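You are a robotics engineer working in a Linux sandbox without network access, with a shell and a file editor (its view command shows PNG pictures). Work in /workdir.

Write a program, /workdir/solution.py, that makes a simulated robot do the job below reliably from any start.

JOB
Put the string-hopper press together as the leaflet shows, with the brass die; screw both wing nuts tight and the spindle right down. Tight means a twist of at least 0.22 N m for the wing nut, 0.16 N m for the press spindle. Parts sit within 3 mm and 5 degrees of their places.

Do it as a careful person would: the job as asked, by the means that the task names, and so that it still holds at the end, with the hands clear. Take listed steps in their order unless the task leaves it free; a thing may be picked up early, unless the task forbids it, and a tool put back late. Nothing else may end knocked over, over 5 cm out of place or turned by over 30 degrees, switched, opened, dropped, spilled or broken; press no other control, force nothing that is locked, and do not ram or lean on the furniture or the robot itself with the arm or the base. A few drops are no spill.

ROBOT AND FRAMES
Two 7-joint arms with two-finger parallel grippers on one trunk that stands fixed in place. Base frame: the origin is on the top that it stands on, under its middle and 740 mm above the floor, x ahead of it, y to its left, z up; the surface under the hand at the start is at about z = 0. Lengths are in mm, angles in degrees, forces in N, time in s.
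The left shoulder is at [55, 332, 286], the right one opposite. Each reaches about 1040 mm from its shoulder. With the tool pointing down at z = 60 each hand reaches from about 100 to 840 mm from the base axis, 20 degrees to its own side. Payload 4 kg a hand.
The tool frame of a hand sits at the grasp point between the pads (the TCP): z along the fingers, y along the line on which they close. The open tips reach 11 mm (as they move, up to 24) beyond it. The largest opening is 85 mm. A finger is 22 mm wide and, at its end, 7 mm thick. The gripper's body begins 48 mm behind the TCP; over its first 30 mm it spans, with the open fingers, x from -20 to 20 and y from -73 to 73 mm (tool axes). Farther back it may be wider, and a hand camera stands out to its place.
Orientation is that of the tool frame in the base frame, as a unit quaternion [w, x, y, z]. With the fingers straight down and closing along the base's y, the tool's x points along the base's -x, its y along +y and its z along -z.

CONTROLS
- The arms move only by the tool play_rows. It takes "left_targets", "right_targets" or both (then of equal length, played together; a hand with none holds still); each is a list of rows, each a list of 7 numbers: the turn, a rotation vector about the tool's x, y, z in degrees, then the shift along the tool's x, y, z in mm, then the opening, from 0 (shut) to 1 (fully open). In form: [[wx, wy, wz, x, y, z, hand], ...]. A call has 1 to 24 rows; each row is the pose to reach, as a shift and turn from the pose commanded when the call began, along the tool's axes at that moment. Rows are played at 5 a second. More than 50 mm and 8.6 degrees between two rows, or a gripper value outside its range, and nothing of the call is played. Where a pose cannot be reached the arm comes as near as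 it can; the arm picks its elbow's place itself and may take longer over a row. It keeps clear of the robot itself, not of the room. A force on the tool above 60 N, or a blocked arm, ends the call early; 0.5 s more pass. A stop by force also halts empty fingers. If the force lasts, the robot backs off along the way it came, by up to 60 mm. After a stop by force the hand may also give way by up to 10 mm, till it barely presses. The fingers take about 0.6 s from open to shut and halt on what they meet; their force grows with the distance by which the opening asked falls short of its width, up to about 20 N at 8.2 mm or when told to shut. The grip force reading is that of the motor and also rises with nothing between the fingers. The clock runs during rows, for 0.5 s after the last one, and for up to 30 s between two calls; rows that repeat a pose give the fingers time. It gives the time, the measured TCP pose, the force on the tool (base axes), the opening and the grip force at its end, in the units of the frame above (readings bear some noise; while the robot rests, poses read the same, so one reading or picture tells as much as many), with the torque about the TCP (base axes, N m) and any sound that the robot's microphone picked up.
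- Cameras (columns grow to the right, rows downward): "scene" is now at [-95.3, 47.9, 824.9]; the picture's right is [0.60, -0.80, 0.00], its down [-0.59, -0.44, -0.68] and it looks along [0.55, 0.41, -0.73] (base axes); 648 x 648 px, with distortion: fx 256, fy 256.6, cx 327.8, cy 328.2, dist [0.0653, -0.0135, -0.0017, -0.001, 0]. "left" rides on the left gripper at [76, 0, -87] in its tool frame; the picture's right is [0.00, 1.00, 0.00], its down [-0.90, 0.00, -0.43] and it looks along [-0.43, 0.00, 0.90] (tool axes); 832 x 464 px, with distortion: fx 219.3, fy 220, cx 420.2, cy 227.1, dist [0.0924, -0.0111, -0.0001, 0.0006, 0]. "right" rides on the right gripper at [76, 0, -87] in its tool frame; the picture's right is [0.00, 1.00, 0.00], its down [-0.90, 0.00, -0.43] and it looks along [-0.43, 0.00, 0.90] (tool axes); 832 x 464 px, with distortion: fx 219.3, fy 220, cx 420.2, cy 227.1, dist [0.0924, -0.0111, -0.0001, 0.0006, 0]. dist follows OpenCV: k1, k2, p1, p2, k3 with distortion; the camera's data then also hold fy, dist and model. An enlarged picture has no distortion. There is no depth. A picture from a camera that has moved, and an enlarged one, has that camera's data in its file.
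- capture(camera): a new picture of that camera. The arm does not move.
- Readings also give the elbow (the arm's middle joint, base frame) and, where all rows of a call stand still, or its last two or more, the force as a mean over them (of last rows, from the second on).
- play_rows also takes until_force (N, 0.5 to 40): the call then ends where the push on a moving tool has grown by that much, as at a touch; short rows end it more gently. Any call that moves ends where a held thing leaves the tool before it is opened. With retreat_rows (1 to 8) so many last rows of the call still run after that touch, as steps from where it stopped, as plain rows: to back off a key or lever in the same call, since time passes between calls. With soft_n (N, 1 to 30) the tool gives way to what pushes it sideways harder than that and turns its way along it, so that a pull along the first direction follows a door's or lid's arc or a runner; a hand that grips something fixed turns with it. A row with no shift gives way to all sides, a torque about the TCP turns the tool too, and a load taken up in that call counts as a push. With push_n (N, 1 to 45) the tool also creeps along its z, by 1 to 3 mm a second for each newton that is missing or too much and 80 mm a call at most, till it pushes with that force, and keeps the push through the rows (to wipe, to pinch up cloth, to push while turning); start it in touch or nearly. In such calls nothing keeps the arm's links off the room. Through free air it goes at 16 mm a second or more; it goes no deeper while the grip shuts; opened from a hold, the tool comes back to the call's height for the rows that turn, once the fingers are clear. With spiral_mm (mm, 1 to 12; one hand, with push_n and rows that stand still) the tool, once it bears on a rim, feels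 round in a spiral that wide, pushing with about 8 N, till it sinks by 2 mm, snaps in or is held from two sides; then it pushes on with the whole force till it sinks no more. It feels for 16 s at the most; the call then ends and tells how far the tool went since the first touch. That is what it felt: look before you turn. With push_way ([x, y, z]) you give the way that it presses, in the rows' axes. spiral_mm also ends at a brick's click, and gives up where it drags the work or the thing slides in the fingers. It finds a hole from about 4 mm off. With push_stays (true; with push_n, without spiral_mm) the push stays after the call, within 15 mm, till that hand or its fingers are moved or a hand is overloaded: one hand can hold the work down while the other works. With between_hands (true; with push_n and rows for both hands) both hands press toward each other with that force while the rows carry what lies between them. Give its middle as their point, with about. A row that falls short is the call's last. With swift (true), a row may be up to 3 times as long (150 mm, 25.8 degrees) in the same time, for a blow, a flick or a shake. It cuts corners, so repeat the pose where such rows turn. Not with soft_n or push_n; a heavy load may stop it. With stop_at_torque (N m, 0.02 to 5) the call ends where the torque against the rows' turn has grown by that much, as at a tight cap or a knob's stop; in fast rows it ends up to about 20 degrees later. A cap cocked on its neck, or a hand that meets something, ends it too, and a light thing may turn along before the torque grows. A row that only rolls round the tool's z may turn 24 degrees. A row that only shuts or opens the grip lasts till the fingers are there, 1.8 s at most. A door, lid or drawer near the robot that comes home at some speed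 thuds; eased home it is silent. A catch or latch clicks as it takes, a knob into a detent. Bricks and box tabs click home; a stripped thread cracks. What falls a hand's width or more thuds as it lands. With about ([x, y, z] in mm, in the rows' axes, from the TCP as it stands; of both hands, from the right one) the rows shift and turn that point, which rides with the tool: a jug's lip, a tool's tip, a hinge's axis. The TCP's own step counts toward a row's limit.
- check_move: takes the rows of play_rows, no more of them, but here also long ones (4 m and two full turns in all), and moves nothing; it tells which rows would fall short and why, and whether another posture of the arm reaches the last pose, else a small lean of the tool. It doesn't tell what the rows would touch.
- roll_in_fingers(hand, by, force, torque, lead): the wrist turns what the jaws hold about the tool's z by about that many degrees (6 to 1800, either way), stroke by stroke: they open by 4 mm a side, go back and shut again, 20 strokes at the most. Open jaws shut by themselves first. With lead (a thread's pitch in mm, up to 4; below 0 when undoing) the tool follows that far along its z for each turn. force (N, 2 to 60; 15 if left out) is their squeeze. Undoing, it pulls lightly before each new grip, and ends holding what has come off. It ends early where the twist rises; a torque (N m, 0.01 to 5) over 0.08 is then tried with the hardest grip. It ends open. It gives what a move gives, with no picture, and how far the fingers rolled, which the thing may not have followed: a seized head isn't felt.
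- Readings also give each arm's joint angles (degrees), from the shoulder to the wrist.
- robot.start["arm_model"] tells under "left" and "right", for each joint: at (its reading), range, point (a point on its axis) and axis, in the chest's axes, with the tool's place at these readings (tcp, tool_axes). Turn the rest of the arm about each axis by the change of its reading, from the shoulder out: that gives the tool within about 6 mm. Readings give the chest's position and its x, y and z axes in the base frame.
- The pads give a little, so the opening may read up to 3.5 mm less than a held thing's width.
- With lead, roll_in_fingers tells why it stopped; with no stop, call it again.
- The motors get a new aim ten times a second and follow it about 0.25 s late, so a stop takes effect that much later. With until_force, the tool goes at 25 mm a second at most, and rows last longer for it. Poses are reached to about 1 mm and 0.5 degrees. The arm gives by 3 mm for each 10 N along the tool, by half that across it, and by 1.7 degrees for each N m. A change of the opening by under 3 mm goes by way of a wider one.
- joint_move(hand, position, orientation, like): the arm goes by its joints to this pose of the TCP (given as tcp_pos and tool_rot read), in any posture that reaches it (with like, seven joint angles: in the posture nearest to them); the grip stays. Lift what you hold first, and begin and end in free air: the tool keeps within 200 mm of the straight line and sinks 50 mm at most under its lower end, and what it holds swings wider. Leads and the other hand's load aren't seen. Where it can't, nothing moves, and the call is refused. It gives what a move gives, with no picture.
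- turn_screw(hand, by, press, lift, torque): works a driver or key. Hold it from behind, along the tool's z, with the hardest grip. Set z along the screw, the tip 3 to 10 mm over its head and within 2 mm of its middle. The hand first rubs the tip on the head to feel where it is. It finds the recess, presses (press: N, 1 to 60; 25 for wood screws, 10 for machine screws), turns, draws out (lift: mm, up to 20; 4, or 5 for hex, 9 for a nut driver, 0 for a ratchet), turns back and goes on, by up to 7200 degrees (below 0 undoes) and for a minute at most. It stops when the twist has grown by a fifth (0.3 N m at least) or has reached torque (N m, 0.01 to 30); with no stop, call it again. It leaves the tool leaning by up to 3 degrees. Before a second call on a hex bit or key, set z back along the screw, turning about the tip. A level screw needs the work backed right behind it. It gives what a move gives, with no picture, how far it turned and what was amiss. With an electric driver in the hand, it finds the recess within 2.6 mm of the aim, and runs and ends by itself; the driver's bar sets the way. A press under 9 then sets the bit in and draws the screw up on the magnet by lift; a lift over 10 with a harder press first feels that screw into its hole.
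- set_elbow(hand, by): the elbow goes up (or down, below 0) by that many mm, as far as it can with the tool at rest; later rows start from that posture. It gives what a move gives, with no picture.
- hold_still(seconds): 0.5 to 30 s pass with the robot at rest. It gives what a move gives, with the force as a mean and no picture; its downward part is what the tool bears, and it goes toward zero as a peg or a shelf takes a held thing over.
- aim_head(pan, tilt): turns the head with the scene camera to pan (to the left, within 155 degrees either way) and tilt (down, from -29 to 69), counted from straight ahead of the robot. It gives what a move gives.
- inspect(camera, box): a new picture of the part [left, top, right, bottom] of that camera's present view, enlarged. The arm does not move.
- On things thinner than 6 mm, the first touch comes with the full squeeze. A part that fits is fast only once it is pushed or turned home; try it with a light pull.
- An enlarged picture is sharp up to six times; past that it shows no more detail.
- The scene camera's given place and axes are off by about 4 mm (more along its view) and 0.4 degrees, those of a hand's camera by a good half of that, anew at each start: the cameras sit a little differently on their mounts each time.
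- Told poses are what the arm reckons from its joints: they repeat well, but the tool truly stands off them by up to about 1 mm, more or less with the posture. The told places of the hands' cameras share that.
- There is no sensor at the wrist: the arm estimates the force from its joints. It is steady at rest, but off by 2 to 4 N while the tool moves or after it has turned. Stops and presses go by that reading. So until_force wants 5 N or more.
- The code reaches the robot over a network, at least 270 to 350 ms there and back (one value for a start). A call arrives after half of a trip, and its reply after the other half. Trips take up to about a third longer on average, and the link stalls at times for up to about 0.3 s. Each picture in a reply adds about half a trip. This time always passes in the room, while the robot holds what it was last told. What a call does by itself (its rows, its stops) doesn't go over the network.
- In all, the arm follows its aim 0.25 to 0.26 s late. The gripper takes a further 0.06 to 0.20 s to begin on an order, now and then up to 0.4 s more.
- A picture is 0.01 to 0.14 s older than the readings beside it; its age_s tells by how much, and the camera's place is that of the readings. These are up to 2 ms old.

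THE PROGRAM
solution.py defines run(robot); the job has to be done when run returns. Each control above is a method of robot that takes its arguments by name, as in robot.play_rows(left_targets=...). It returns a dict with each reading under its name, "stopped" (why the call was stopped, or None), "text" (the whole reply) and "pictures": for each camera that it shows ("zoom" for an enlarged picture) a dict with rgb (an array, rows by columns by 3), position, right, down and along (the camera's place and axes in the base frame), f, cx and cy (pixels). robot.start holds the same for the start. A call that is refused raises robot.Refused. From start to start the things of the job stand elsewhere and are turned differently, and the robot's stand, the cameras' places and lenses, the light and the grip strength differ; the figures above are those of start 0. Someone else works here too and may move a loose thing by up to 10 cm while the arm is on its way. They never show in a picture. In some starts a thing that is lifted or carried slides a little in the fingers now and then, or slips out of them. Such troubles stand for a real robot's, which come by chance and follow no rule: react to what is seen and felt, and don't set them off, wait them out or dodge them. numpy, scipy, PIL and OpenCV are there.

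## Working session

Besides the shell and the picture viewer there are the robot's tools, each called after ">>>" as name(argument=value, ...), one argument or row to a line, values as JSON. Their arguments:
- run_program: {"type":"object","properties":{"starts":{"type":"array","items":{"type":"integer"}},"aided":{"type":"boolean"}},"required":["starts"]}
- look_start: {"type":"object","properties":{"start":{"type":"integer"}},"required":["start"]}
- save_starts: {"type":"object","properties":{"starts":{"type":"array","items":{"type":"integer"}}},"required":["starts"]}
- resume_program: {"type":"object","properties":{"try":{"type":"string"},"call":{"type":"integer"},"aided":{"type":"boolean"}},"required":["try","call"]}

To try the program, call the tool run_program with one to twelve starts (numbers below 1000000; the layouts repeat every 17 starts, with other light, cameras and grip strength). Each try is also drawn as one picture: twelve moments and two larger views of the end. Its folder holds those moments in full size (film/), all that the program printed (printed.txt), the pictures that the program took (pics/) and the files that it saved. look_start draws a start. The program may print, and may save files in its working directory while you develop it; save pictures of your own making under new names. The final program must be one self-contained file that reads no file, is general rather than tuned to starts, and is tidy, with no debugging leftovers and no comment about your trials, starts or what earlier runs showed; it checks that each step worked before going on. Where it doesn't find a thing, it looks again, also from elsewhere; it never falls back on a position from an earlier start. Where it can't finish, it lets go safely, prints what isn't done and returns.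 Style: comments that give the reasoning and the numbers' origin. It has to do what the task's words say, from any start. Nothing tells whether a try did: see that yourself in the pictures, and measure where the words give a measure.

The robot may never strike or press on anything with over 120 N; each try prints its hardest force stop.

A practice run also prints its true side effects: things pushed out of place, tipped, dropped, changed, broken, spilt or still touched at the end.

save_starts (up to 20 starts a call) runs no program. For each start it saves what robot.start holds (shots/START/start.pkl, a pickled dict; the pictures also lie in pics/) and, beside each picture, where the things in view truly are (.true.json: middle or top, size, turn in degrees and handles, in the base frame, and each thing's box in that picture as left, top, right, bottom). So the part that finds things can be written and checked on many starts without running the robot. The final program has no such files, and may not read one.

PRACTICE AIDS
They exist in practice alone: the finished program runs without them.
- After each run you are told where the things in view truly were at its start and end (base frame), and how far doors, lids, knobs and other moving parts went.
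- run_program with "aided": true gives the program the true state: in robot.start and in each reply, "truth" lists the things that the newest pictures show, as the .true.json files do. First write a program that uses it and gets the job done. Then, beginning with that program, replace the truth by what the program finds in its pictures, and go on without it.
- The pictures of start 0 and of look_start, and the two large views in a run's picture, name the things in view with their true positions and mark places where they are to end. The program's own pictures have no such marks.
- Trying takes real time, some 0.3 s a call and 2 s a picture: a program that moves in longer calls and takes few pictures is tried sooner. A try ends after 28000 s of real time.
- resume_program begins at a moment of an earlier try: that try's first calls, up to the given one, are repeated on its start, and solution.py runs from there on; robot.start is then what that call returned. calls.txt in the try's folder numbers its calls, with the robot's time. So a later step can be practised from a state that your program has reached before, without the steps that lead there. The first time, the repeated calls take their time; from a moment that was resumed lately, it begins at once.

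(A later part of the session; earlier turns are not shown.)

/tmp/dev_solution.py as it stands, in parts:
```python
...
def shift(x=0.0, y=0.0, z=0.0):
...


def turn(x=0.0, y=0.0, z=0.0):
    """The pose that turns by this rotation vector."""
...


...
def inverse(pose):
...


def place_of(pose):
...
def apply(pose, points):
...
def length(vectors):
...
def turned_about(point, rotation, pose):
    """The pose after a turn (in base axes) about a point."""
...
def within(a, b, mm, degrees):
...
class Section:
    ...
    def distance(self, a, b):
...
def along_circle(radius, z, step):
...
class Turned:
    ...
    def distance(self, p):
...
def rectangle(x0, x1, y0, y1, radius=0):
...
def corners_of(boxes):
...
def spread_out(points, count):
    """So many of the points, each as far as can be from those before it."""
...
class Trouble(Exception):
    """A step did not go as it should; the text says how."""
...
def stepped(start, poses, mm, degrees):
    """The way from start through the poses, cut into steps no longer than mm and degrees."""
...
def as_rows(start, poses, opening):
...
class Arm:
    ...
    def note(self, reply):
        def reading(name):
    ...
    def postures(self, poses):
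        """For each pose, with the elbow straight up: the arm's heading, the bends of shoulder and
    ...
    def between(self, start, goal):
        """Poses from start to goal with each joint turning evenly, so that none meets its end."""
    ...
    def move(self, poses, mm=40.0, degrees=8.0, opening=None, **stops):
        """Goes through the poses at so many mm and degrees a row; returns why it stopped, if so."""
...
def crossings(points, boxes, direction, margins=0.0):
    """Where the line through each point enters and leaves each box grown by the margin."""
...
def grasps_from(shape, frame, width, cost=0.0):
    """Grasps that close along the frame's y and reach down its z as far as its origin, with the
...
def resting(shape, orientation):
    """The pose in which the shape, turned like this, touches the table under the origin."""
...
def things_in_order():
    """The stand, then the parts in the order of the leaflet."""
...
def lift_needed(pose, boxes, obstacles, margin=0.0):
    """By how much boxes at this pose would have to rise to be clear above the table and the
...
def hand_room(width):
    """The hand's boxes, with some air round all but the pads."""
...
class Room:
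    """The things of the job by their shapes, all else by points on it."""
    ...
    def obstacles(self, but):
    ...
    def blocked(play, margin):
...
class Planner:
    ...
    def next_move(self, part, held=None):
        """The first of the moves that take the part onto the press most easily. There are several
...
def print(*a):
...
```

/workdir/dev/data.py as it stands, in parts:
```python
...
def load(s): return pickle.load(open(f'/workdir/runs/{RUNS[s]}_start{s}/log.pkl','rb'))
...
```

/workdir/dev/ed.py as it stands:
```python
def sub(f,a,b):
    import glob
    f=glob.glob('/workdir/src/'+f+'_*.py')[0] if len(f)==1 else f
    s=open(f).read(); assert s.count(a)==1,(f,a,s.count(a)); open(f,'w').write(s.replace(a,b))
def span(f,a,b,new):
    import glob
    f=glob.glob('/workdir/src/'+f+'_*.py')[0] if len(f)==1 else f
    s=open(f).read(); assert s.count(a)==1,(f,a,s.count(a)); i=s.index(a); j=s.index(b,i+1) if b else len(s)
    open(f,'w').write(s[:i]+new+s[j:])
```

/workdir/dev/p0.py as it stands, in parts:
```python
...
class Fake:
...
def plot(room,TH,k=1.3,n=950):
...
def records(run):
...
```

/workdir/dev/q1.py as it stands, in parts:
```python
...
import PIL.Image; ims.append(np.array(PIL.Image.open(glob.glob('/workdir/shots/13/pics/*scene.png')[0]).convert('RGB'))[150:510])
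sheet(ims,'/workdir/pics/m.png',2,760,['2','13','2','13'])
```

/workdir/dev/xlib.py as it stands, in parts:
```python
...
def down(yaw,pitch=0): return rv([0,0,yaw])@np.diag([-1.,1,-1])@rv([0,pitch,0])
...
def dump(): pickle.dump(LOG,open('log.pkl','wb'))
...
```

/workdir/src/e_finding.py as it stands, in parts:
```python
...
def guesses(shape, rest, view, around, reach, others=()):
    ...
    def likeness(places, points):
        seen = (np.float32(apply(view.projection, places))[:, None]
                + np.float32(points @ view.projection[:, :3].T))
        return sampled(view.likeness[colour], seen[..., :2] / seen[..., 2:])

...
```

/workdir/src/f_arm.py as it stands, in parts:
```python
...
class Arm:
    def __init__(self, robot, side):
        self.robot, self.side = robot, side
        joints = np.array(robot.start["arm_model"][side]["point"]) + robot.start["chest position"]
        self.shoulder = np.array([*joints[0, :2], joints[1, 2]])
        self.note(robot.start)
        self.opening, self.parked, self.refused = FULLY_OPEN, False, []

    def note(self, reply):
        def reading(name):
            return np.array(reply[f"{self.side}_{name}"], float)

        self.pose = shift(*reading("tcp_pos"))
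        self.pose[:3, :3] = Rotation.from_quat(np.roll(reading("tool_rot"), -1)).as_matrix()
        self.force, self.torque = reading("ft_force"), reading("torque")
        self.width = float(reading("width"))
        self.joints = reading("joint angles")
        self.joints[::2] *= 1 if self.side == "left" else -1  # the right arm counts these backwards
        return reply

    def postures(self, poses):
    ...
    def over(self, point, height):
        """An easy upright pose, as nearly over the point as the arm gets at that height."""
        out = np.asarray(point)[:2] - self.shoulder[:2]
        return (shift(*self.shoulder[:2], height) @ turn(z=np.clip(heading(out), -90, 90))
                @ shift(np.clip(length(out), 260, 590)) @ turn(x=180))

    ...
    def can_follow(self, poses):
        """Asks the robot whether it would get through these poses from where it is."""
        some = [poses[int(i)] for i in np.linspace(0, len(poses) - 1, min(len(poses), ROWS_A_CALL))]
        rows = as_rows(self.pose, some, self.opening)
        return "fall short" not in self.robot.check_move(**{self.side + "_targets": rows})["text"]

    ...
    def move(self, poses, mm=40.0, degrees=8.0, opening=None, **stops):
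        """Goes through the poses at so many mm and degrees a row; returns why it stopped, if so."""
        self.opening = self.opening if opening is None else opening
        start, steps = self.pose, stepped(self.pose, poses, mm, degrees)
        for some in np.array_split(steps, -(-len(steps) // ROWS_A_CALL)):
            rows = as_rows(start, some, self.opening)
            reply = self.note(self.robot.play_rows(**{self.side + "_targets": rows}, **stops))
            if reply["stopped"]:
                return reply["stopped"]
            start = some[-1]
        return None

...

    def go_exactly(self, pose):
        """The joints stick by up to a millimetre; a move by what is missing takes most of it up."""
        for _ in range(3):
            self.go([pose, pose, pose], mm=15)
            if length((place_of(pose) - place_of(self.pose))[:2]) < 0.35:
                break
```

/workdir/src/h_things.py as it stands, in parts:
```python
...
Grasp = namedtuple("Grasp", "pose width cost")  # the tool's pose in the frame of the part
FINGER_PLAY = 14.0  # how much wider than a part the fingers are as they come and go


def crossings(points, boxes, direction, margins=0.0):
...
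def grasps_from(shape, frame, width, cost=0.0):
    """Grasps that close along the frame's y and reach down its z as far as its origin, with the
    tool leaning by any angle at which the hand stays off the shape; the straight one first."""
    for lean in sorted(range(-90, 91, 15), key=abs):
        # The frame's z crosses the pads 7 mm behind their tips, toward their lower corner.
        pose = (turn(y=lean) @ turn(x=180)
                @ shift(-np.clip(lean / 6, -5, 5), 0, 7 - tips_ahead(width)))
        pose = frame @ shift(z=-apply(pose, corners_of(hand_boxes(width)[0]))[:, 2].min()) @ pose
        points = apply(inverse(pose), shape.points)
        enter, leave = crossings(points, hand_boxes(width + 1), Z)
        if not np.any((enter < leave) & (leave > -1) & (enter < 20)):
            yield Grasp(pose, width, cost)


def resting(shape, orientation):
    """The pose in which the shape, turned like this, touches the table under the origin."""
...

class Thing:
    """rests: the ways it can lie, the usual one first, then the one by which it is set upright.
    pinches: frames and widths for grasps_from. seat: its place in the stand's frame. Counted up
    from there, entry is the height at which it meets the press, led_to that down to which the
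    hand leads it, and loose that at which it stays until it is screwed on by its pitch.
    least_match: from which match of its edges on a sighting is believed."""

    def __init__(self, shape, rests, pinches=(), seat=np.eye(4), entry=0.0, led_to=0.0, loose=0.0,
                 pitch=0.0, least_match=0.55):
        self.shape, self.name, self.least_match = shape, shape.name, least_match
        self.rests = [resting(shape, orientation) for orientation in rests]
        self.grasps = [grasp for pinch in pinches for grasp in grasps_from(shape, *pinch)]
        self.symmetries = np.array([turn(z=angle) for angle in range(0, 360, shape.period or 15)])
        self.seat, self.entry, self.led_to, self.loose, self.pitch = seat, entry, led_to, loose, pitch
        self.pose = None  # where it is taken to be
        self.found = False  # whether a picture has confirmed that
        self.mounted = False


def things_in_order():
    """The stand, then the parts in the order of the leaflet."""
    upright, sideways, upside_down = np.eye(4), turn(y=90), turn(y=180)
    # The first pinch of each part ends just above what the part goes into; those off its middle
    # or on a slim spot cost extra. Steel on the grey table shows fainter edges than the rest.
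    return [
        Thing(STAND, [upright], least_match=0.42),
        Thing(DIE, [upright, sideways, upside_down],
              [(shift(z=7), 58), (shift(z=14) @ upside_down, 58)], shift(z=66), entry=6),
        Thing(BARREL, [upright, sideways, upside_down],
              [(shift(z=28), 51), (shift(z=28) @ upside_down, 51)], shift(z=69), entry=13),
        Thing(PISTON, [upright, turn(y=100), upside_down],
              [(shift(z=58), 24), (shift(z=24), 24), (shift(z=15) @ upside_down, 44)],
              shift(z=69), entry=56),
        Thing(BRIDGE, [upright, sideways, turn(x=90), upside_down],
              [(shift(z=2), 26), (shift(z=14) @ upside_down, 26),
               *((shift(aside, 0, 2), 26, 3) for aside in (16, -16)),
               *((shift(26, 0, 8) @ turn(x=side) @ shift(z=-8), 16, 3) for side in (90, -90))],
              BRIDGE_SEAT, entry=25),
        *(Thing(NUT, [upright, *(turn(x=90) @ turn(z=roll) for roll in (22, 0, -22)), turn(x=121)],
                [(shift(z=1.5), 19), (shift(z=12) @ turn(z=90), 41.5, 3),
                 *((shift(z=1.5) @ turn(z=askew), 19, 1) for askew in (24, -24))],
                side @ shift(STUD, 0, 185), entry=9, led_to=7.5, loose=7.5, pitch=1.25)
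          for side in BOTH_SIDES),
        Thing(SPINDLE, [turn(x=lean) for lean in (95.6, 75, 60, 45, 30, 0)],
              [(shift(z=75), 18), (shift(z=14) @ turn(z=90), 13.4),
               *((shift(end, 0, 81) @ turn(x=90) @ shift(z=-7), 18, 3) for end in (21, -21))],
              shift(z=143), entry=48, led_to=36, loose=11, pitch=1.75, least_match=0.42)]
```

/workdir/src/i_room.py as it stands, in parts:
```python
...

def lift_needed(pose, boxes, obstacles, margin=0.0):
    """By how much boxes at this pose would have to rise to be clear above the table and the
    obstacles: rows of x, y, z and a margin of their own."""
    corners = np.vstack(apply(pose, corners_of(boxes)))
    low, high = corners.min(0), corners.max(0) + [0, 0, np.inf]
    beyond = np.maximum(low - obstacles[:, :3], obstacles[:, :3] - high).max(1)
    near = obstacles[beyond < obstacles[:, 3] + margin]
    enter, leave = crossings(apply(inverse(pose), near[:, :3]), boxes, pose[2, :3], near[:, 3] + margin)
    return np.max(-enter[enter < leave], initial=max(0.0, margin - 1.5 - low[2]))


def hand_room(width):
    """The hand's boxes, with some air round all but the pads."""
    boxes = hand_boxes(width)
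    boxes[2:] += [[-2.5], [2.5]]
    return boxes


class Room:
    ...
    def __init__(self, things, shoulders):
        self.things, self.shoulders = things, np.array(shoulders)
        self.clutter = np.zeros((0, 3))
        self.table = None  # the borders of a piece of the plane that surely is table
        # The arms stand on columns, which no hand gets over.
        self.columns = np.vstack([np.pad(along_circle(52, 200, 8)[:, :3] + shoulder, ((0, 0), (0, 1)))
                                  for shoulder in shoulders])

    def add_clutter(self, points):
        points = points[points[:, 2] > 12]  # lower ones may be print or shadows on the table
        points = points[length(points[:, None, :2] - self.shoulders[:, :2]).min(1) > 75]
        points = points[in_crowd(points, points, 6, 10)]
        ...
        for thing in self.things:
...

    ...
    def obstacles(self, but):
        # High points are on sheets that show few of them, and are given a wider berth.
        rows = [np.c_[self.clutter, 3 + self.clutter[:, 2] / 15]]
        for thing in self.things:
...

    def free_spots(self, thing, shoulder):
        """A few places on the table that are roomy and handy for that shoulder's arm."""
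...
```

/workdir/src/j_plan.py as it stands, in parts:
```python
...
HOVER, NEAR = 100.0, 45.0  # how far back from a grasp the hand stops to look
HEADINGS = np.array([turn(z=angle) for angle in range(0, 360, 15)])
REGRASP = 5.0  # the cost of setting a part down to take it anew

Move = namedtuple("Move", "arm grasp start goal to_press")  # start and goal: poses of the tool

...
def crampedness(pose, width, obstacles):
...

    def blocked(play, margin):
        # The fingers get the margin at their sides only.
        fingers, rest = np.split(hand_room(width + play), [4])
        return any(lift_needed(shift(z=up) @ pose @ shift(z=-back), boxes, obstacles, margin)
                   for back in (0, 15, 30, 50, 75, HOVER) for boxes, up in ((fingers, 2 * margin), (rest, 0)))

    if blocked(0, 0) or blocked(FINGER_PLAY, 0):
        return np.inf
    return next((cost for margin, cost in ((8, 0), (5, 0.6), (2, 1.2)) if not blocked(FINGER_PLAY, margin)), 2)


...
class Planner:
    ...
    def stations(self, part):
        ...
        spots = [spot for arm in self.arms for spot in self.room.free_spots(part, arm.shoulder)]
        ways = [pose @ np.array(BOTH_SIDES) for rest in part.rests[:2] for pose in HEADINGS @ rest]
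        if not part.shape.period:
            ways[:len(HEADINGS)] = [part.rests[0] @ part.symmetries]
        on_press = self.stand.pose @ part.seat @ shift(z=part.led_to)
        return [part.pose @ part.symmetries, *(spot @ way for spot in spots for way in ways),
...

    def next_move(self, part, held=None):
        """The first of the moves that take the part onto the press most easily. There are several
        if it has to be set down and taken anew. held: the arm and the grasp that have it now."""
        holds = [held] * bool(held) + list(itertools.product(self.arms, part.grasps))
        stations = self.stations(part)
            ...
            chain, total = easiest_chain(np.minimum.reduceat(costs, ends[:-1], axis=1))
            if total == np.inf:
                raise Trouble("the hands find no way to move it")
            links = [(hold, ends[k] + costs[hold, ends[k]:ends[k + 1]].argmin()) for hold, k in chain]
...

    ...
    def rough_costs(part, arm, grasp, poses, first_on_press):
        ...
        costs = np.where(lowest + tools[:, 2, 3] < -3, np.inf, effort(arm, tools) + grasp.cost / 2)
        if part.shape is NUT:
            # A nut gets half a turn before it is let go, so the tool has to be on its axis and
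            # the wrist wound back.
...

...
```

>>> resume_program(
  try="028_start3",
  call=560,
  aided=true,
)

```text
start 3: the program ran to its end; ended at 1176 s after 8 calls; force stops 0; side effects: none; picture: runs/030_start3/film.png
truly, at the start (base frame, mm): press stand middle [373.0, 537.0, 97.0], turned -144.0 degrees; brass die middle [288.0, 673.0, 8.0], turned -93.0 degrees; press barrel middle [526.0, 734.0, 28.0], turned 50.0 degrees; wooden piston middle [460.0, 689.0, 36.0], turned -77.0 degrees; press bridge middle [499.0, 469.0, 11.0], turned 52.0 degrees; wing nut middle [169.0, 530.0, 12.0], turned -128.0 degrees; wing nut middle [176.0, 454.0, 12.0], turned -137.0 degrees; press spindle middle [317.0, 251.0, 13.0], turned 44.0 degrees; leaflet middle [218.0, -91.0, 133.0], turned -135.0 degrees; leaflet middle [595.0, 282.0, 133.0], turned -133.0 degrees; brown mailer tuck flap middle [130.0, 39.0, 2.0], turned to -0.0 degrees (shut 90.0, open 0.0); brown mailer left lid wing middle [149.0, 172.0, 2.0], turned to 0.0 degrees (shut 90.0, open 0.0); spindle holder middle [283.0, 361.0, 26.0], turned -135.0 degrees; brown mailer lid middle [72.0, 97.0, 2.0], turned to -0.0 degrees (shut 90.0, open 0.0)
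truly, at the end (base frame, mm): press stand middle [373.0, 538.0, 97.0], turned -144.0 degrees; brass die middle [372.0, 538.0, 74.0], turned -72.0 degrees; press barrel middle [372.0, 538.0, 97.0], turned 117.0 degrees; wooden piston middle [371.0, 538.0, 105.0], turned -131.0 degrees; press bridge middle [372.0, 538.0, 180.0], turned 36.0 degrees; wing nut middle [314.0, 495.0, 197.0], turned -83.0 degrees; wing nut middle [431.0, 580.0, 197.0], turned -85.0 degrees; press spindle middle [372.0, 538.0, 199.0], turned 21.0 degrees; spindle holder middle [283.0, 361.0, 26.0], turned -135.0 degrees; star die middle [591.0, 583.0, 8.0], turned 45.0 degrees; oil cup middle [554.0, 810.0, 14.0], turned -105.0 degrees; lotus knob middle [629.0, 749.0, 27.0], turned 45.0 degrees; leaflet middle [595.0, 282.0, 133.0], turned -133.0 degrees; brown mailer left inner wall middle [88.0, 356.0, 2.0], turned to 0.0 degrees (shut 90.0, open 0.0); leaflet middle [218.0, -91.0, 133.0], turned -135.0 degrees
truly, parts that move: brown mailer tuck flap turns from 90 (shut) to 0 (open) degrees: -0 at the start, -0 to -0 on the way, -0 at the end; brown mailer left lid wing turns from 90 (shut) to 0 (open) degrees: 0 at the start, 0 to 0 on the way, 0 at the end; brown mailer lid turns from 90 (shut) to 0 (open) degrees: -0 at the start, -0 to -0 on the way, -0 at the end; brown mailer left inner wall turns from 90 (shut) to 0 (open) degrees: 0 at the start, 0 to 0 on the way, 0 at the end; brown mailer left wall top turns from 90 (shut) to 0 (open) degrees: 0 at the start, 0 to 0 on the way, 0 at the end; brown mailer left front ear turns from 90 (shut) to 0 (open) degrees: -0 at the start, -0 to -0 on the way, -0 at the end; brown mailer left outer wall turns from 90 (shut) to 0 (open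) degrees: -0 at the start, -0 to -0 on the way, -0 at the end; brown mailer left back ear turns from 90 (shut) to 0 (open) degrees: 0 at the start, 0 to 0 on the way, 0 at the end
hold 1164.9 [362.6 551.1 222.7] F [0.8 0.8 0. ] w 13.2 stopped: None
[([370.0, 541.0, 236.0], 2)]
spiral 1170.6 [364.3 548.5 206. ] F [-1.5  0.  -0.6] w 13.2 stopped: stopped in row 2 (left hand): it sank and bears again, or is held from two sides; the commanded pose is now the measured one the left tool went since the first touch: [1.5, -2.6, -16.6] stopped in row 2 (left hand): it sank and bears again, or is held from two sides; the commanded pose is now the measured one
[([371.0, 539.0, 220.0], 1)]
hold 1172.6 [364.3 548.5 206. ] F [-1.6 -0.1 -1.4] w 13.2 stopped: None
open 1174.2 [364.3 548.5 205.9] F [-1.5 -0.5 -2. ] w 28.1 stopped: None
[([372.0, 538.0, 199.0], 0)]
back 1175.9 [352.5 564.5 209.9] F [ 0.6  0.1 -1.6] w 28.1 stopped: None
expected step [-11.5  15.7   4.4]
```

```bash
cd /workdir; cat > /tmp/e.py <<'E'
exec(open('/workdir/dev/ed.py').read())
sub('e',"seen[..., :2] / seen[..., 2:])","seen[..., :2] / np.maximum(seen[..., 2:], 1))")
sub('f',"""        self.note(robot.start)
""","""        self.note(robot.start)
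        self.aim = self.pose  # rows count from the commanded pose, off which a grip may pull the tool
""")
sub('f',"""        self.force, self.torque = reading("ft_force"), reading("torque")
        self.width = float(reading("width"))
""","""        self.width, self.elbow = float(reading("width")), reading("elbow")
""")
sub('f',"""these backwards
        return reply
""","""these backwards
""")
sub('f',"260, 590)","260, 560)")
sub('f',"as_rows(self.pose, some, self.opening)","as_rows(self.aim, some, self.opening)")
span('f',"        start, steps = self.pose, stepped","    def go_exactly",'''        steps = stepped(self.aim, poses, mm, degrees)
        for some in np.array_split(steps, -(-len(steps) // ROWS_A_CALL)):
            rows = as_rows(self.aim, some, self.opening)
            reply = self.robot.play_rows(**{self.side + "_targets": rows}, **stops)
            self.note(reply)
            self.aim = self.pose if reply["stopped"] else some[-1]
            if reply["stopped"]:
                return reply["stopped"]
        return None

    def go(self, poses, **how):
        """A move that has to get to its end, in free air."""
        stopped = self.move(poses, **how)
        self.aim = self.pose
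        if stopped or not within(poses[-1], self.pose, 5, 3):
            raise Trouble(stopped or "the arm fell short of its pose")

    def cross_over(self, goal):
        """Goes from one pose above everything to another, and opens the hand fully."""
        self.raise_elbow()
        self.go(self.between(self.pose, goal), opening=FULLY_OPEN)
        self.settle()

    def raise_elbow(self):
        """The elbow drifts aside over many moves, where it costs reach and comes near the room."""
        top = self.shoulder[2] + UPPER_ARM * np.cos(np.radians(self.postures(self.pose)[1]))
        if top - self.elbow[2] > 40:
            self.note(self.robot.set_elbow(hand=self.side, by=float(top - self.elbow[2])))

    def grip(self, opening):
        self.move([self.aim], opening=opening)  # such a row lasts till the fingers are there

    def settle(self):
        self.note(self.robot.hold_still(seconds=0.5))

    def feel_down(self):
        """Presses the held part down lightly and feels round with it for its opening."""
        self.move([self.aim] * 2, push_n=8, spiral_mm=6, push_way=(-self.aim[2, :3]).tolist())

''')
E
python3 /tmp/e.py
cat > dev/s1.py <<'E'
# planner stress test: s1.py seed parts(comma) count [runs]
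exec(open('/workdir/dev/p0.py').read())
RUNS=[f'028_start{s}' for s in (0,2,3,4,5,6,8,9,10,11,12,13)]
def fresh(run):
    f=f'/tmp/st_{run}.pkl'
    if not os.path.exists(f): pickle.dump(next(x for x in records(run) if x[0]=='state')[2],open(f,'wb'))
    d=pickle.load(open(f,'rb')); rb=Fake()
    for t,x in zip(TH,d['things']): vars(t).update(x)
    def mk(cls,x,**k): o=cls.__new__(cls); vars(o).update(x,**k); return o
    arms=[mk(Arm,x,robot=rb) for x in d['arms']]; room=mk(Room,d['room'],things=TH)
    for a in arms: a.aim=a.pose
    return arms,room,Planner(arms,room)
TH=things_in_order()
def case(run,k,seed):
    rng=np.random.default_rng([seed,k,int(run.split('start')[1])]); arms,room,pl=fresh(run); part=TH[k]
    if part.pose is None: return None
    for t in TH[1:k]: t.mounted=True; t.pose=TH[0].pose@t.seat
    obs=np.vstack([room.obstacles(part),room.columns*[1,1,0,0]+[0,0,10,0]]); p0=apply(part.pose,part.shape.middle); st=place_of(TH[0].pose)
    tall=room.clutter[room.clutter[:,2]>20]*[1,1,0]
    for _ in range(200):
        if seed%3==0: kind='moved'; pose=shift(*apply(turn(z=rng.uniform(0,360)),X*rng.uniform(30,100)))@turned_about(p0,turn(z=rng.normal()*20),part.pose)
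        else:
            i=rng.integers(len(part.rests)) if part.shape is not SPINDLE else 0; kind=f'rest{i}'
            xy=(p0+(st-p0)*rng.uniform()**2*0.8)[:2]+rng.normal(size=2)*30; pose=shift(*xy)@turn(z=rng.uniform(0,360))@part.rests[i]
            if STAND.solids[0].section.distance(*apply(inverse(TH[0].pose),[[*xy,0]]).T[:2])[0]<-part.shape.radius*.6: pose=shift(z=PLATE_TOP+.6)@pose; kind+='plate'
        pts=apply(pose,part.shape.points); c=pts.mean(0)
        if part.shape.distance(apply(inverse(pose),obs[:,:3])).min()<0.3 or STAND.distance(apply(inverse(TH[0].pose),pts)).min()<0: continue
        if KDTree(tall).query(pts*[1,1,0])[0].min()<6 or (room.table[:,:2]@c[:2]+room.table[:,2]).max()>20 or min(length((c-a.shoulder)[:2]) for a in arms)<75: continue
        near=room.clutter[length((room.clutter-c)[:,:2])<45]
        if len(near) and near[:,2].max()>110: continue
        part.pose=pose; return kind,part,arms,room,pl
if __name__=='__main__':
    for k in map(int,sys.argv[2].split(',')):
        bad=[];n=0;t=time.time();direct=0
        for run in RUNS:
            for seed in range(int(sys.argv[1]),int(sys.argv[1])+int(sys.argv[3])):
                c=case(run,k,seed)
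                if not c: continue
                kind,part,arms,room,pl=c; n+=1
                try: direct+=pl.next_move(part).to_press
                except Trouble: bad.append(f'{run[9:]}/{seed}:{kind}')
        print(TH[k].name,f'{len(bad)} of {n} bad, {direct} direct, {(time.time()-t)/n:.1f}s',' '.join(bad[:24]),flush=True)
E
(python3 dev/s1.py 0 1,2,5 6 > /tmp/a.txt 2>&1 &  python3 dev/s1.py 0 3,4,7 6 > /tmp/b.txt 2>&1; wait); cat /tmp/a.txt /tmp/b.txt
```

```text
brass die 1 of 72 bad, 42 direct, 0.5s 12/5:rest2plate
barrel 0 of 72 bad, 54 direct, 0.3s 
wing nut 42 of 72 bad, 6 direct, 0.2s 0/1:rest4plate 0/2:rest3 0/5:rest3plate 2/1:rest4 2/3:moved 2/4:rest2 2/5:rest1 3/1:rest3 3/2:rest1 3/3:moved 3/5:rest2 4/1:rest1 4/2:rest3 4/4:rest3 4/5:rest3 5/1:rest1 5/4:rest3 5/5:rest1 6/1:rest4plate 6/2:rest3plate 6/4:rest2plate 8/1:rest1 8/2:rest3 8/4:rest3
piston 0 of 72 bad, 46 direct, 0.5s 
bridge 12 of 72 bad, 38 direct, 0.3s 0/2:rest3 3/4:rest0 5/5:rest0 6/0:moved 8/1:rest3 8/2:rest3 8/5:rest1 9/0:moved 10/0:moved 12/0:moved 12/2:rest0plate 12/3:moved
spindle 6 of 72 bad, 63 direct, 0.6s 3/4:rest0 6/5:rest0 9/0:moved 9/3:moved 9/4:rest0 12/4:rest0plate
```

```bash
cd /workdir; cat > /tmp/e.py <<'E'
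exec(open('/workdir/dev/ed.py').read())
span('h',"class Thing:","        self.shape, self.name",'''def pinch_of_lying(shape, orientation, point, angle):
    """The pinch, for grasps_from, that reaches down to the table at a point of the lying shape."""
    rest = turn(z=angle) @ resting(shape, orientation)
    points, x = apply(rest, shape.points), apply(rest, point)[0]
    across = points[np.abs(points[:, 0] - x) < 11, 1]
    return inverse(rest) @ shift(x, (across.min() + across.max()) / 2), np.ptp(across), 3


class Thing:
    """rests: the ways it can lie, the usual one first; it may be set down in the first `steady`
    of them. pinches: frames and widths for grasps_from. seat: its place in the stand's frame.
    Counted up from there, entry is the height at which it meets the press, guided that from which
    on it may be let go, and loose that at which it stays until it is screwed on by its pitch.
    least_match: from which match of its edges on a sighting is believed."""

    def __init__(self, shape, rests, pinches=(), seat=np.eye(4), entry=0.0, guided=0.0, loose=0.0,
                 pitch=0.0, steady=None, least_match=0.55):
''')
sub('h',"self.seat, self.entry, self.led_to, self.loose, self.pitch = seat, entry, led_to, loose, pitch","self.seat, self.entry, self.guided, self.loose, self.pitch = seat, entry, guided, loose, pitch")
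sub('h',"""for orientation in rests]
""","""for orientation in rests]
        self.steady_rests = self.rests[:steady]
""")
sub('h',"""turn(y=90), turn(y=180)
""","""turn(y=90), turn(y=180)
    # A fallen nut lies on its body, mostly with one wing down, or on the tops of both wings.
    fallen_nut = [*(turn(x=90) @ turn(z=roll) for roll in (22, 0, -22)), turn(x=121)]
""")
span('h',"        *(Thing(NUT,","        Thing(SPINDLE",'''        *(Thing(NUT, [upright, *fallen_nut],
                [*((shift(z=1.5) @ turn(z=askew), 19, abs(askew) / 24) for askew in (0, 24, -24)),
                 *((shift(z=12) @ turn(z=90 + askew), 41.5 - abs(askew) / 10, 3) for askew in (0, 25, -25)),
                 *(pinch_of_lying(NUT, way, 19 * Z, angle) for way in fallen_nut for angle in (0, 90))],
                side @ shift(STUD, 0, 185), entry=9, guided=7.5, loose=7.5, pitch=1.25)
          for side in BOTH_SIDES),
''')
sub('h',"shift(z=69), entry=56)","shift(z=69), entry=56, steady=2)")
sub('h',"led_to=36, loose=11, pitch=1.75,","guided=36, loose=11, pitch=1.75, steady=1,")
sub('j',"for rest in part.rests[:2]","for rest in part.steady_rests")
sub('j',"part.led_to","part.guided")
span('i',"def lift_needed","def hand_room",'''def lift_needed(pose, boxes, obstacles, margin=0.0, may_pass_under=False):
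    """By how much boxes at this pose would have to rise to be clear above the table and the
    obstacles: rows of x, y, z, a margin of their own, and how far they reach down."""
    corners = np.vstack(apply(pose, corners_of(boxes)))
    low, high = corners.min(0), corners.max(0) + [0, 0, np.inf]
    beyond = np.maximum(low - obstacles[:, :3], obstacles[:, :3] - high).max(1)
    near = obstacles[beyond < obstacles[:, 3] + margin]
    enter, leave = crossings(apply(inverse(pose), near[:, :3]), boxes, pose[2, :3], near[:, 3] + margin)
    met = (enter < leave) & ((leave > -near[:, 4:]) | (not may_pass_under))
    return np.max(-enter[met], initial=max(0.0, margin - 1.5 - low[2]))


def as_obstacles(points, margin, depth=0.0):
    return np.column_stack([points, *np.broadcast_arrays(margin, depth, points[:, 0])[:2]])


''')
span('i',"        self.columns = np","    def add_clutter",'''        self.columns = as_obstacles(np.vstack(self.shoulders[:, None] + along_circle(52, 200, 8)[:, :3]), 0, 500)

''')
span('i',"        rows = [np.c_","    def free_spots",'''        rows = [as_obstacles(self.clutter, 3 + self.clutter[:, 2] / 15, self.clutter[:, 2])]
        for thing in self.things:
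            if thing.pose is not None and thing is not but:
                margin = 0.3 if thing.mounted or thing.shape is STAND else 2.0
                rows.append(as_obstacles(apply(thing.pose, thing.shape.points), margin))
        return np.vstack(rows)

''')
sub('j',"boxes, obstacles, margin)\n","boxes, obstacles, margin, back < HOVER)\n")
sub('/workdir/dev/s1.py',"    for a in arms: a.aim=a.pose\n","    for a in arms: a.aim=a.pose\n    room.columns=Room(TH,room.shoulders).columns\n")
sub('/workdir/dev/p0.py',"    for a in arms: a.aim=a.pose\n","    for a in arms: a.aim=a.pose\n    room.columns=Room(TH,room.shoulders).columns\n")
sub('/workdir/dev/s1.py',"room.columns*[1,1,0,0]+[0,0,10,0]","room.columns*[1,1,0,0,0]+[0,0,10,0,0]")
E
python3 /tmp/e.py; cat > dev/s2.py <<'E'
__name__='x'; exec(open('/workdir/dev/s1.py').read())
ims=[];lab=[]
for a in sys.argv[1:]:
    if '/' not in a: k=int(a); continue
    s,seed=a.split(':')[0].split('/'); kind,part,arms,room,pl=case('028_start'+s,k,int(seed))
    im=plot(room,TH,.9,1400); st=place_of(TH[0].pose); c=apply(part.pose,part.shape.middle)-st
    x,y=int(700+.9*c[0]),int(700-.9*c[1])
    for p in apply(part.pose,part.shape.points)-st: cv2.circle(im,(int(700+.9*p[0]),int(700-.9*p[1])),1,(255,0,255),-1)
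    ims.append(im[y-170:y+170,x-170:x+170].copy()); lab.append(a)
    cv2.rectangle(ims[-1],(0,0),(339,339),(0,0,0)); cv2.putText(ims[-1],a,(4,330),0,.5,(0,0,0))
ims+=[ims[0]*0]*(-len(ims)%5)
cv2.imwrite('/workdir/pics/m.png',np.vstack([np.hstack(ims[i:i+5]) for i in range(0,len(ims),5)])[...,::-1])
E
(python3 dev/s1.py 0 5 6 > /tmp/a.txt 2>&1 &  python3 dev/s1.py 0 4,7 6 > /tmp/b.txt 2>&1; wait); cat /tmp/a.txt /tmp/b.txt
```

```text
wing nut 13 of 72 bad, 6 direct, 1.0s 0/1:rest4plate 0/5:rest3plate 3/2:rest1 3/3:moved 3/5:rest2 6/2:rest3plate 10/5:rest3 11/1:rest3plate 12/2:rest1 12/3:moved 13/1:rest3 13/2:rest1 13/4:rest3
bridge 12 of 72 bad, 38 direct, 0.3s 0/2:rest3 3/4:rest0 5/5:rest0 6/0:moved 8/1:rest3 8/2:rest3 8/5:rest1 9/0:moved 10/0:moved 12/0:moved 12/2:rest0plate 12/3:moved
spindle 5 of 72 bad, 64 direct, 0.6s 6/5:rest0 9/0:moved 9/3:moved 9/4:rest0 12/4:rest0plate
```

```bash
cd /workdir; python3 dev/s2.py 5 0/1:rest4plate 0/5:rest3plate 3/2:rest1 3/3:moved 3/5:rest2 10/5:rest3 12/2:rest1 12/3:moved 13/1:rest3 13/4:rest3 4 0/2:rest3 3/4:rest0 6/0:moved 8/1:rest3 9/0:moved 12/2:rest0plate 7 6/5:rest0 9/0:moved 9/4:rest0 12/4:rest0plate
```

```text
(no output)
```

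View /workdir/pics/m.png

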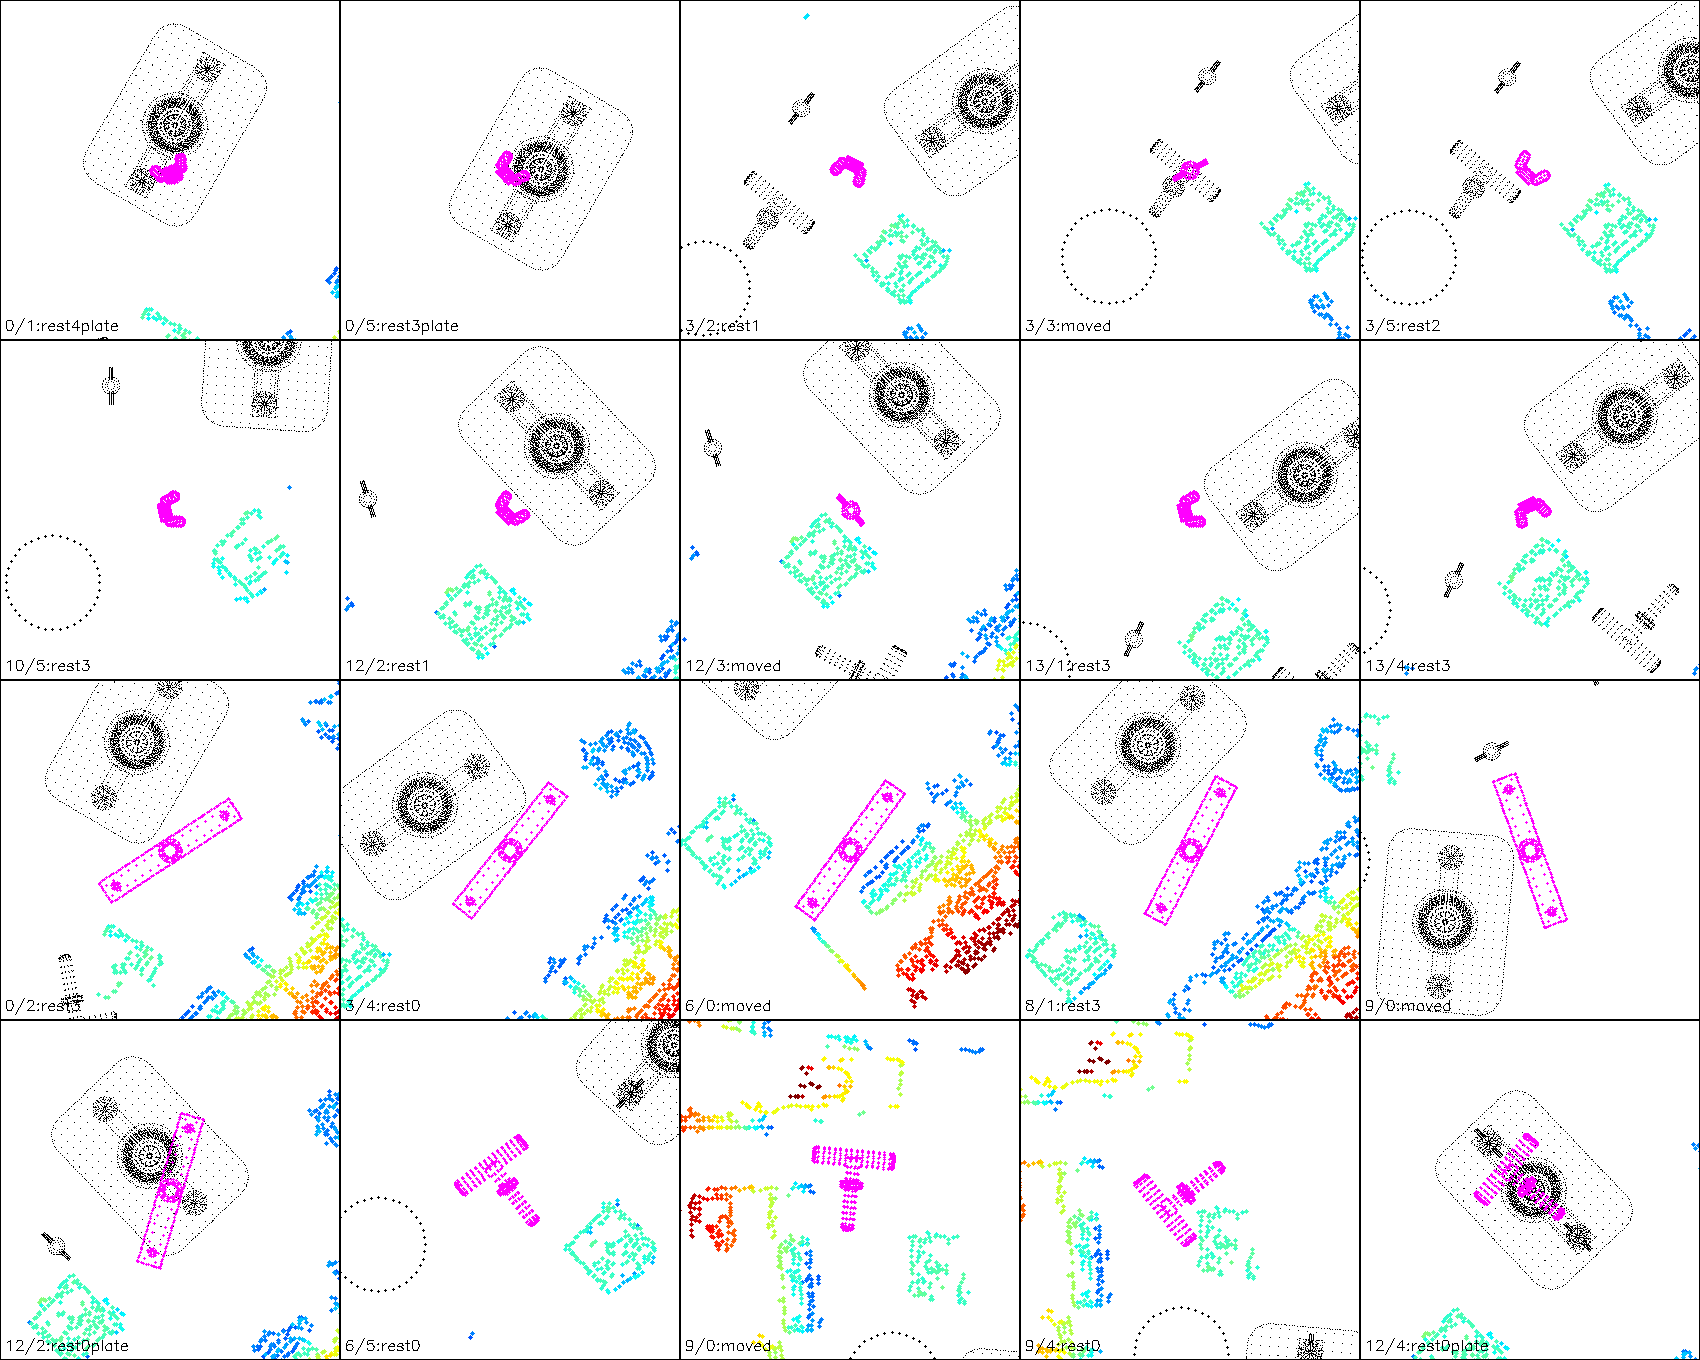

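```bash
cd /workdir; cat > /tmp/e.py <<'E'
exec(open('/workdir/dev/ed.py').read())
sub('h',"""as they come and go
""","""as they come and go
MAKESHIFT = 8.0  # the cost of a grasp in which a part may turn any way as the fingers close
""")
sub('h',"""            yield Grasp(pose, width, cost)
""","""            yield Grasp(pose, width, cost)
            if not np.allclose(frame[:2, 2:], 0):  # else the part's symmetry gives this one
                yield Grasp(pose @ turn(z=180), width, cost)
""")
span('h',"def pinch_of_lying","class Thing",'''def pinch_of_lying(shape, orientation, point, cost):
    """The pinch, for grasps_from, that reaches down to the table at a point of the lying shape."""
    rest = resting(shape, orientation)
    points, x = apply(rest, shape.points), apply(rest, point)[0]
    across = points[np.abs(points[:, 0] - x) < 11, 1]
    return inverse(rest) @ shift(x, (across.min() + across.max()) / 2), np.ptp(across), cost


def makeshift_grasps(part):
    """Grasps from all sides of a part as it lies, good only for getting it out of a corner."""
    shape = part.shape
    ends = spread_out(shape.points, int(shape.radius / 16))[:3].reshape(-1, 3)
    pinches = [pinch_of_lying(shape, turned @ part.pose, point, MAKESHIFT)
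               for point in (shape.middle, *(0.6 * ends + 0.4 * shape.middle)) for turned in HEADINGS]
    widest = max(44, min(width for _, width, _ in pinches) + 8)
    return [grasp for pinch in pinches if pinch[1] < widest for grasp in grasps_from(shape, *pinch)]


''')
sub('h',"""                 *((shift(z=12) @ turn(z=90 + askew), 41.5 - abs(askew) / 10, 3) for askew in (0, 25, -25)),
                 *(pinch_of_lying(NUT, way, 19 * Z, angle) for way in fallen_nut for angle in (0, 90))],
""","""                 (shift(z=12) @ turn(z=90), 41.5, 3),
                 *(pinch_of_lying(NUT, turn(z=90) @ way, 19 * Z, 3) for way in fallen_nut)],
""")
sub('h',"""               *((shift(aside, 0, 2), 26, 3) for aside in (16, -16)),
""","""               (shift(16, 0, 2), 26, 3),
""")
sub('j',"HEADINGS = np.array([turn(z=angle) for angle in range(0, 360, 15)])\n","")
sub('h',"MAKESHIFT = 8.0","HEADINGS = np.array([turn(z=angle) for angle in range(0, 360, 15)])\nMAKESHIFT = 8.0")
sub('j',"""REGRASP = 5.0  # the cost of setting a part down to take it anew
""","""REGRASP = 5.0  # the cost of setting a part down to take it anew
CLOSE_SHAVE = 10.0  # that of a grasp that leaves no air round the hand, and half of the fingers' play
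""")
sub('j',"""    if blocked(0, 0) or blocked(FINGER_PLAY, 0):
        return np.inf
""","""    if blocked(0, 0) or blocked(FINGER_PLAY, 0):
        return np.inf if blocked(FINGER_PLAY / 2, -2) else CLOSE_SHAVE
""")
span('j',"        # The fingers get the margin","    if blocked(0, 0)",'''        fingers, rest = np.split(hand_room(width + play), [4])
        beside = max(margin, 0)  # the fingers get their margin at their sides only
        return any(lift_needed(shift(z=up) @ pose @ shift(z=-back), boxes, obstacles, air, back < HOVER)
                   for back in (0, 15, 30, 50, 75, HOVER)
                   for boxes, up, air in ((fingers, 2 * beside, beside), (rest, 0, margin)))

''')
sub('j',"def next_move(self, part, held=None):","def next_move(self, part, held=None, more_grasps=()):")
sub('j',"product(self.arms, part.grasps))","product(self.arms, [*part.grasps, *more_grasps]))")
sub('j',"""            if total == np.inf:
""","""            if total == np.inf and not held and not more_grasps:
                return self.next_move(part, more_grasps=makeshift_grasps(part))
            if total == np.inf:
""")
sub('j',"""        if part.shape is NUT:
""","""        if grasp.cost == MAKESHIFT:
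            level = poses[:, 2, :3] @ part.pose[2, :3]
            costs[level < level[len(part.symmetries):first_on_press].max() - 0.01] = np.inf
            costs[first_on_press:] = np.inf
        elif part.shape is NUT:
""")
E
python3 /tmp/e.py; (python3 dev/s1.py 0 5 6 > /tmp/a.txt 2>&1 &  python3 dev/s1.py 0 4,7,1 6 > /tmp/b.txt 2>&1; wait); cat /tmp/a.txt /tmp/b.txt; grep -m2 'spindle True' runs/028_start3/log.txt | cut -c1-200
```

```text
wing nut 1 of 72 bad, 6 direct, 7.9s 0/1:rest4plate
Traceback (most recent call last):
  File "/workdir/dev/s1.py", line 41, in <module>
    try: direct+=pl.next_move(part).to_press
                 ~~~~~~~~~~~~^^^^^^
  File "/workdir/src/j_plan.py", line 90, in next_move
    return self.next_move(part, more_grasps=makeshift_grasps(part))
           ~~~~~~~~~~~~~~^^^^^^^^^^^^^^^^^^^^^^^^^^^^^^^^^^^^^^^^^^
  File "/workdir/src/j_plan.py", line 81, in next_move
    costs = np.array([self.rough_costs(part, *hold, poses, ends[-2]) for hold in holds])
                      ~~~~~~~~~~~~~~~~^^^^^^^^^^^^^^^^^^^^^^^^^^^^^^
  File "/workdir/src/j_plan.py", line 114, in rough_costs
    costs[level < level[len(part.symmetries):first_on_press].max() - 0.01] = np.inf
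                  ~~~~~~~~~~~~~~~~~~~~~~~~~~~~~~~~~~~~~~~~~~~~~~^^
ValueError: zero-size array to reduction operation maximum which has no identity
  24   23.7 recognise -> spindle True [109.7 377.5   3.7] h140.2 l47.3 best [109.7 377.5   3.7] h140.2 l47.3 m0.43 s1.00 p55 n20 | true [317. 251.  13.] y44.0 t96 err [-187.8  153.2   21.2]
 527 1098.8     recognise -> spindle True [286.1 282.8  16.9] h44.6 l96.3 best [286.2 282.6  16.7] h44.6 l96.3 m0.45 s0.88 p83 n20 | true [317. 251.  13.] y44.0 t96 err [ 0.6 -0.2 -1.2]
```

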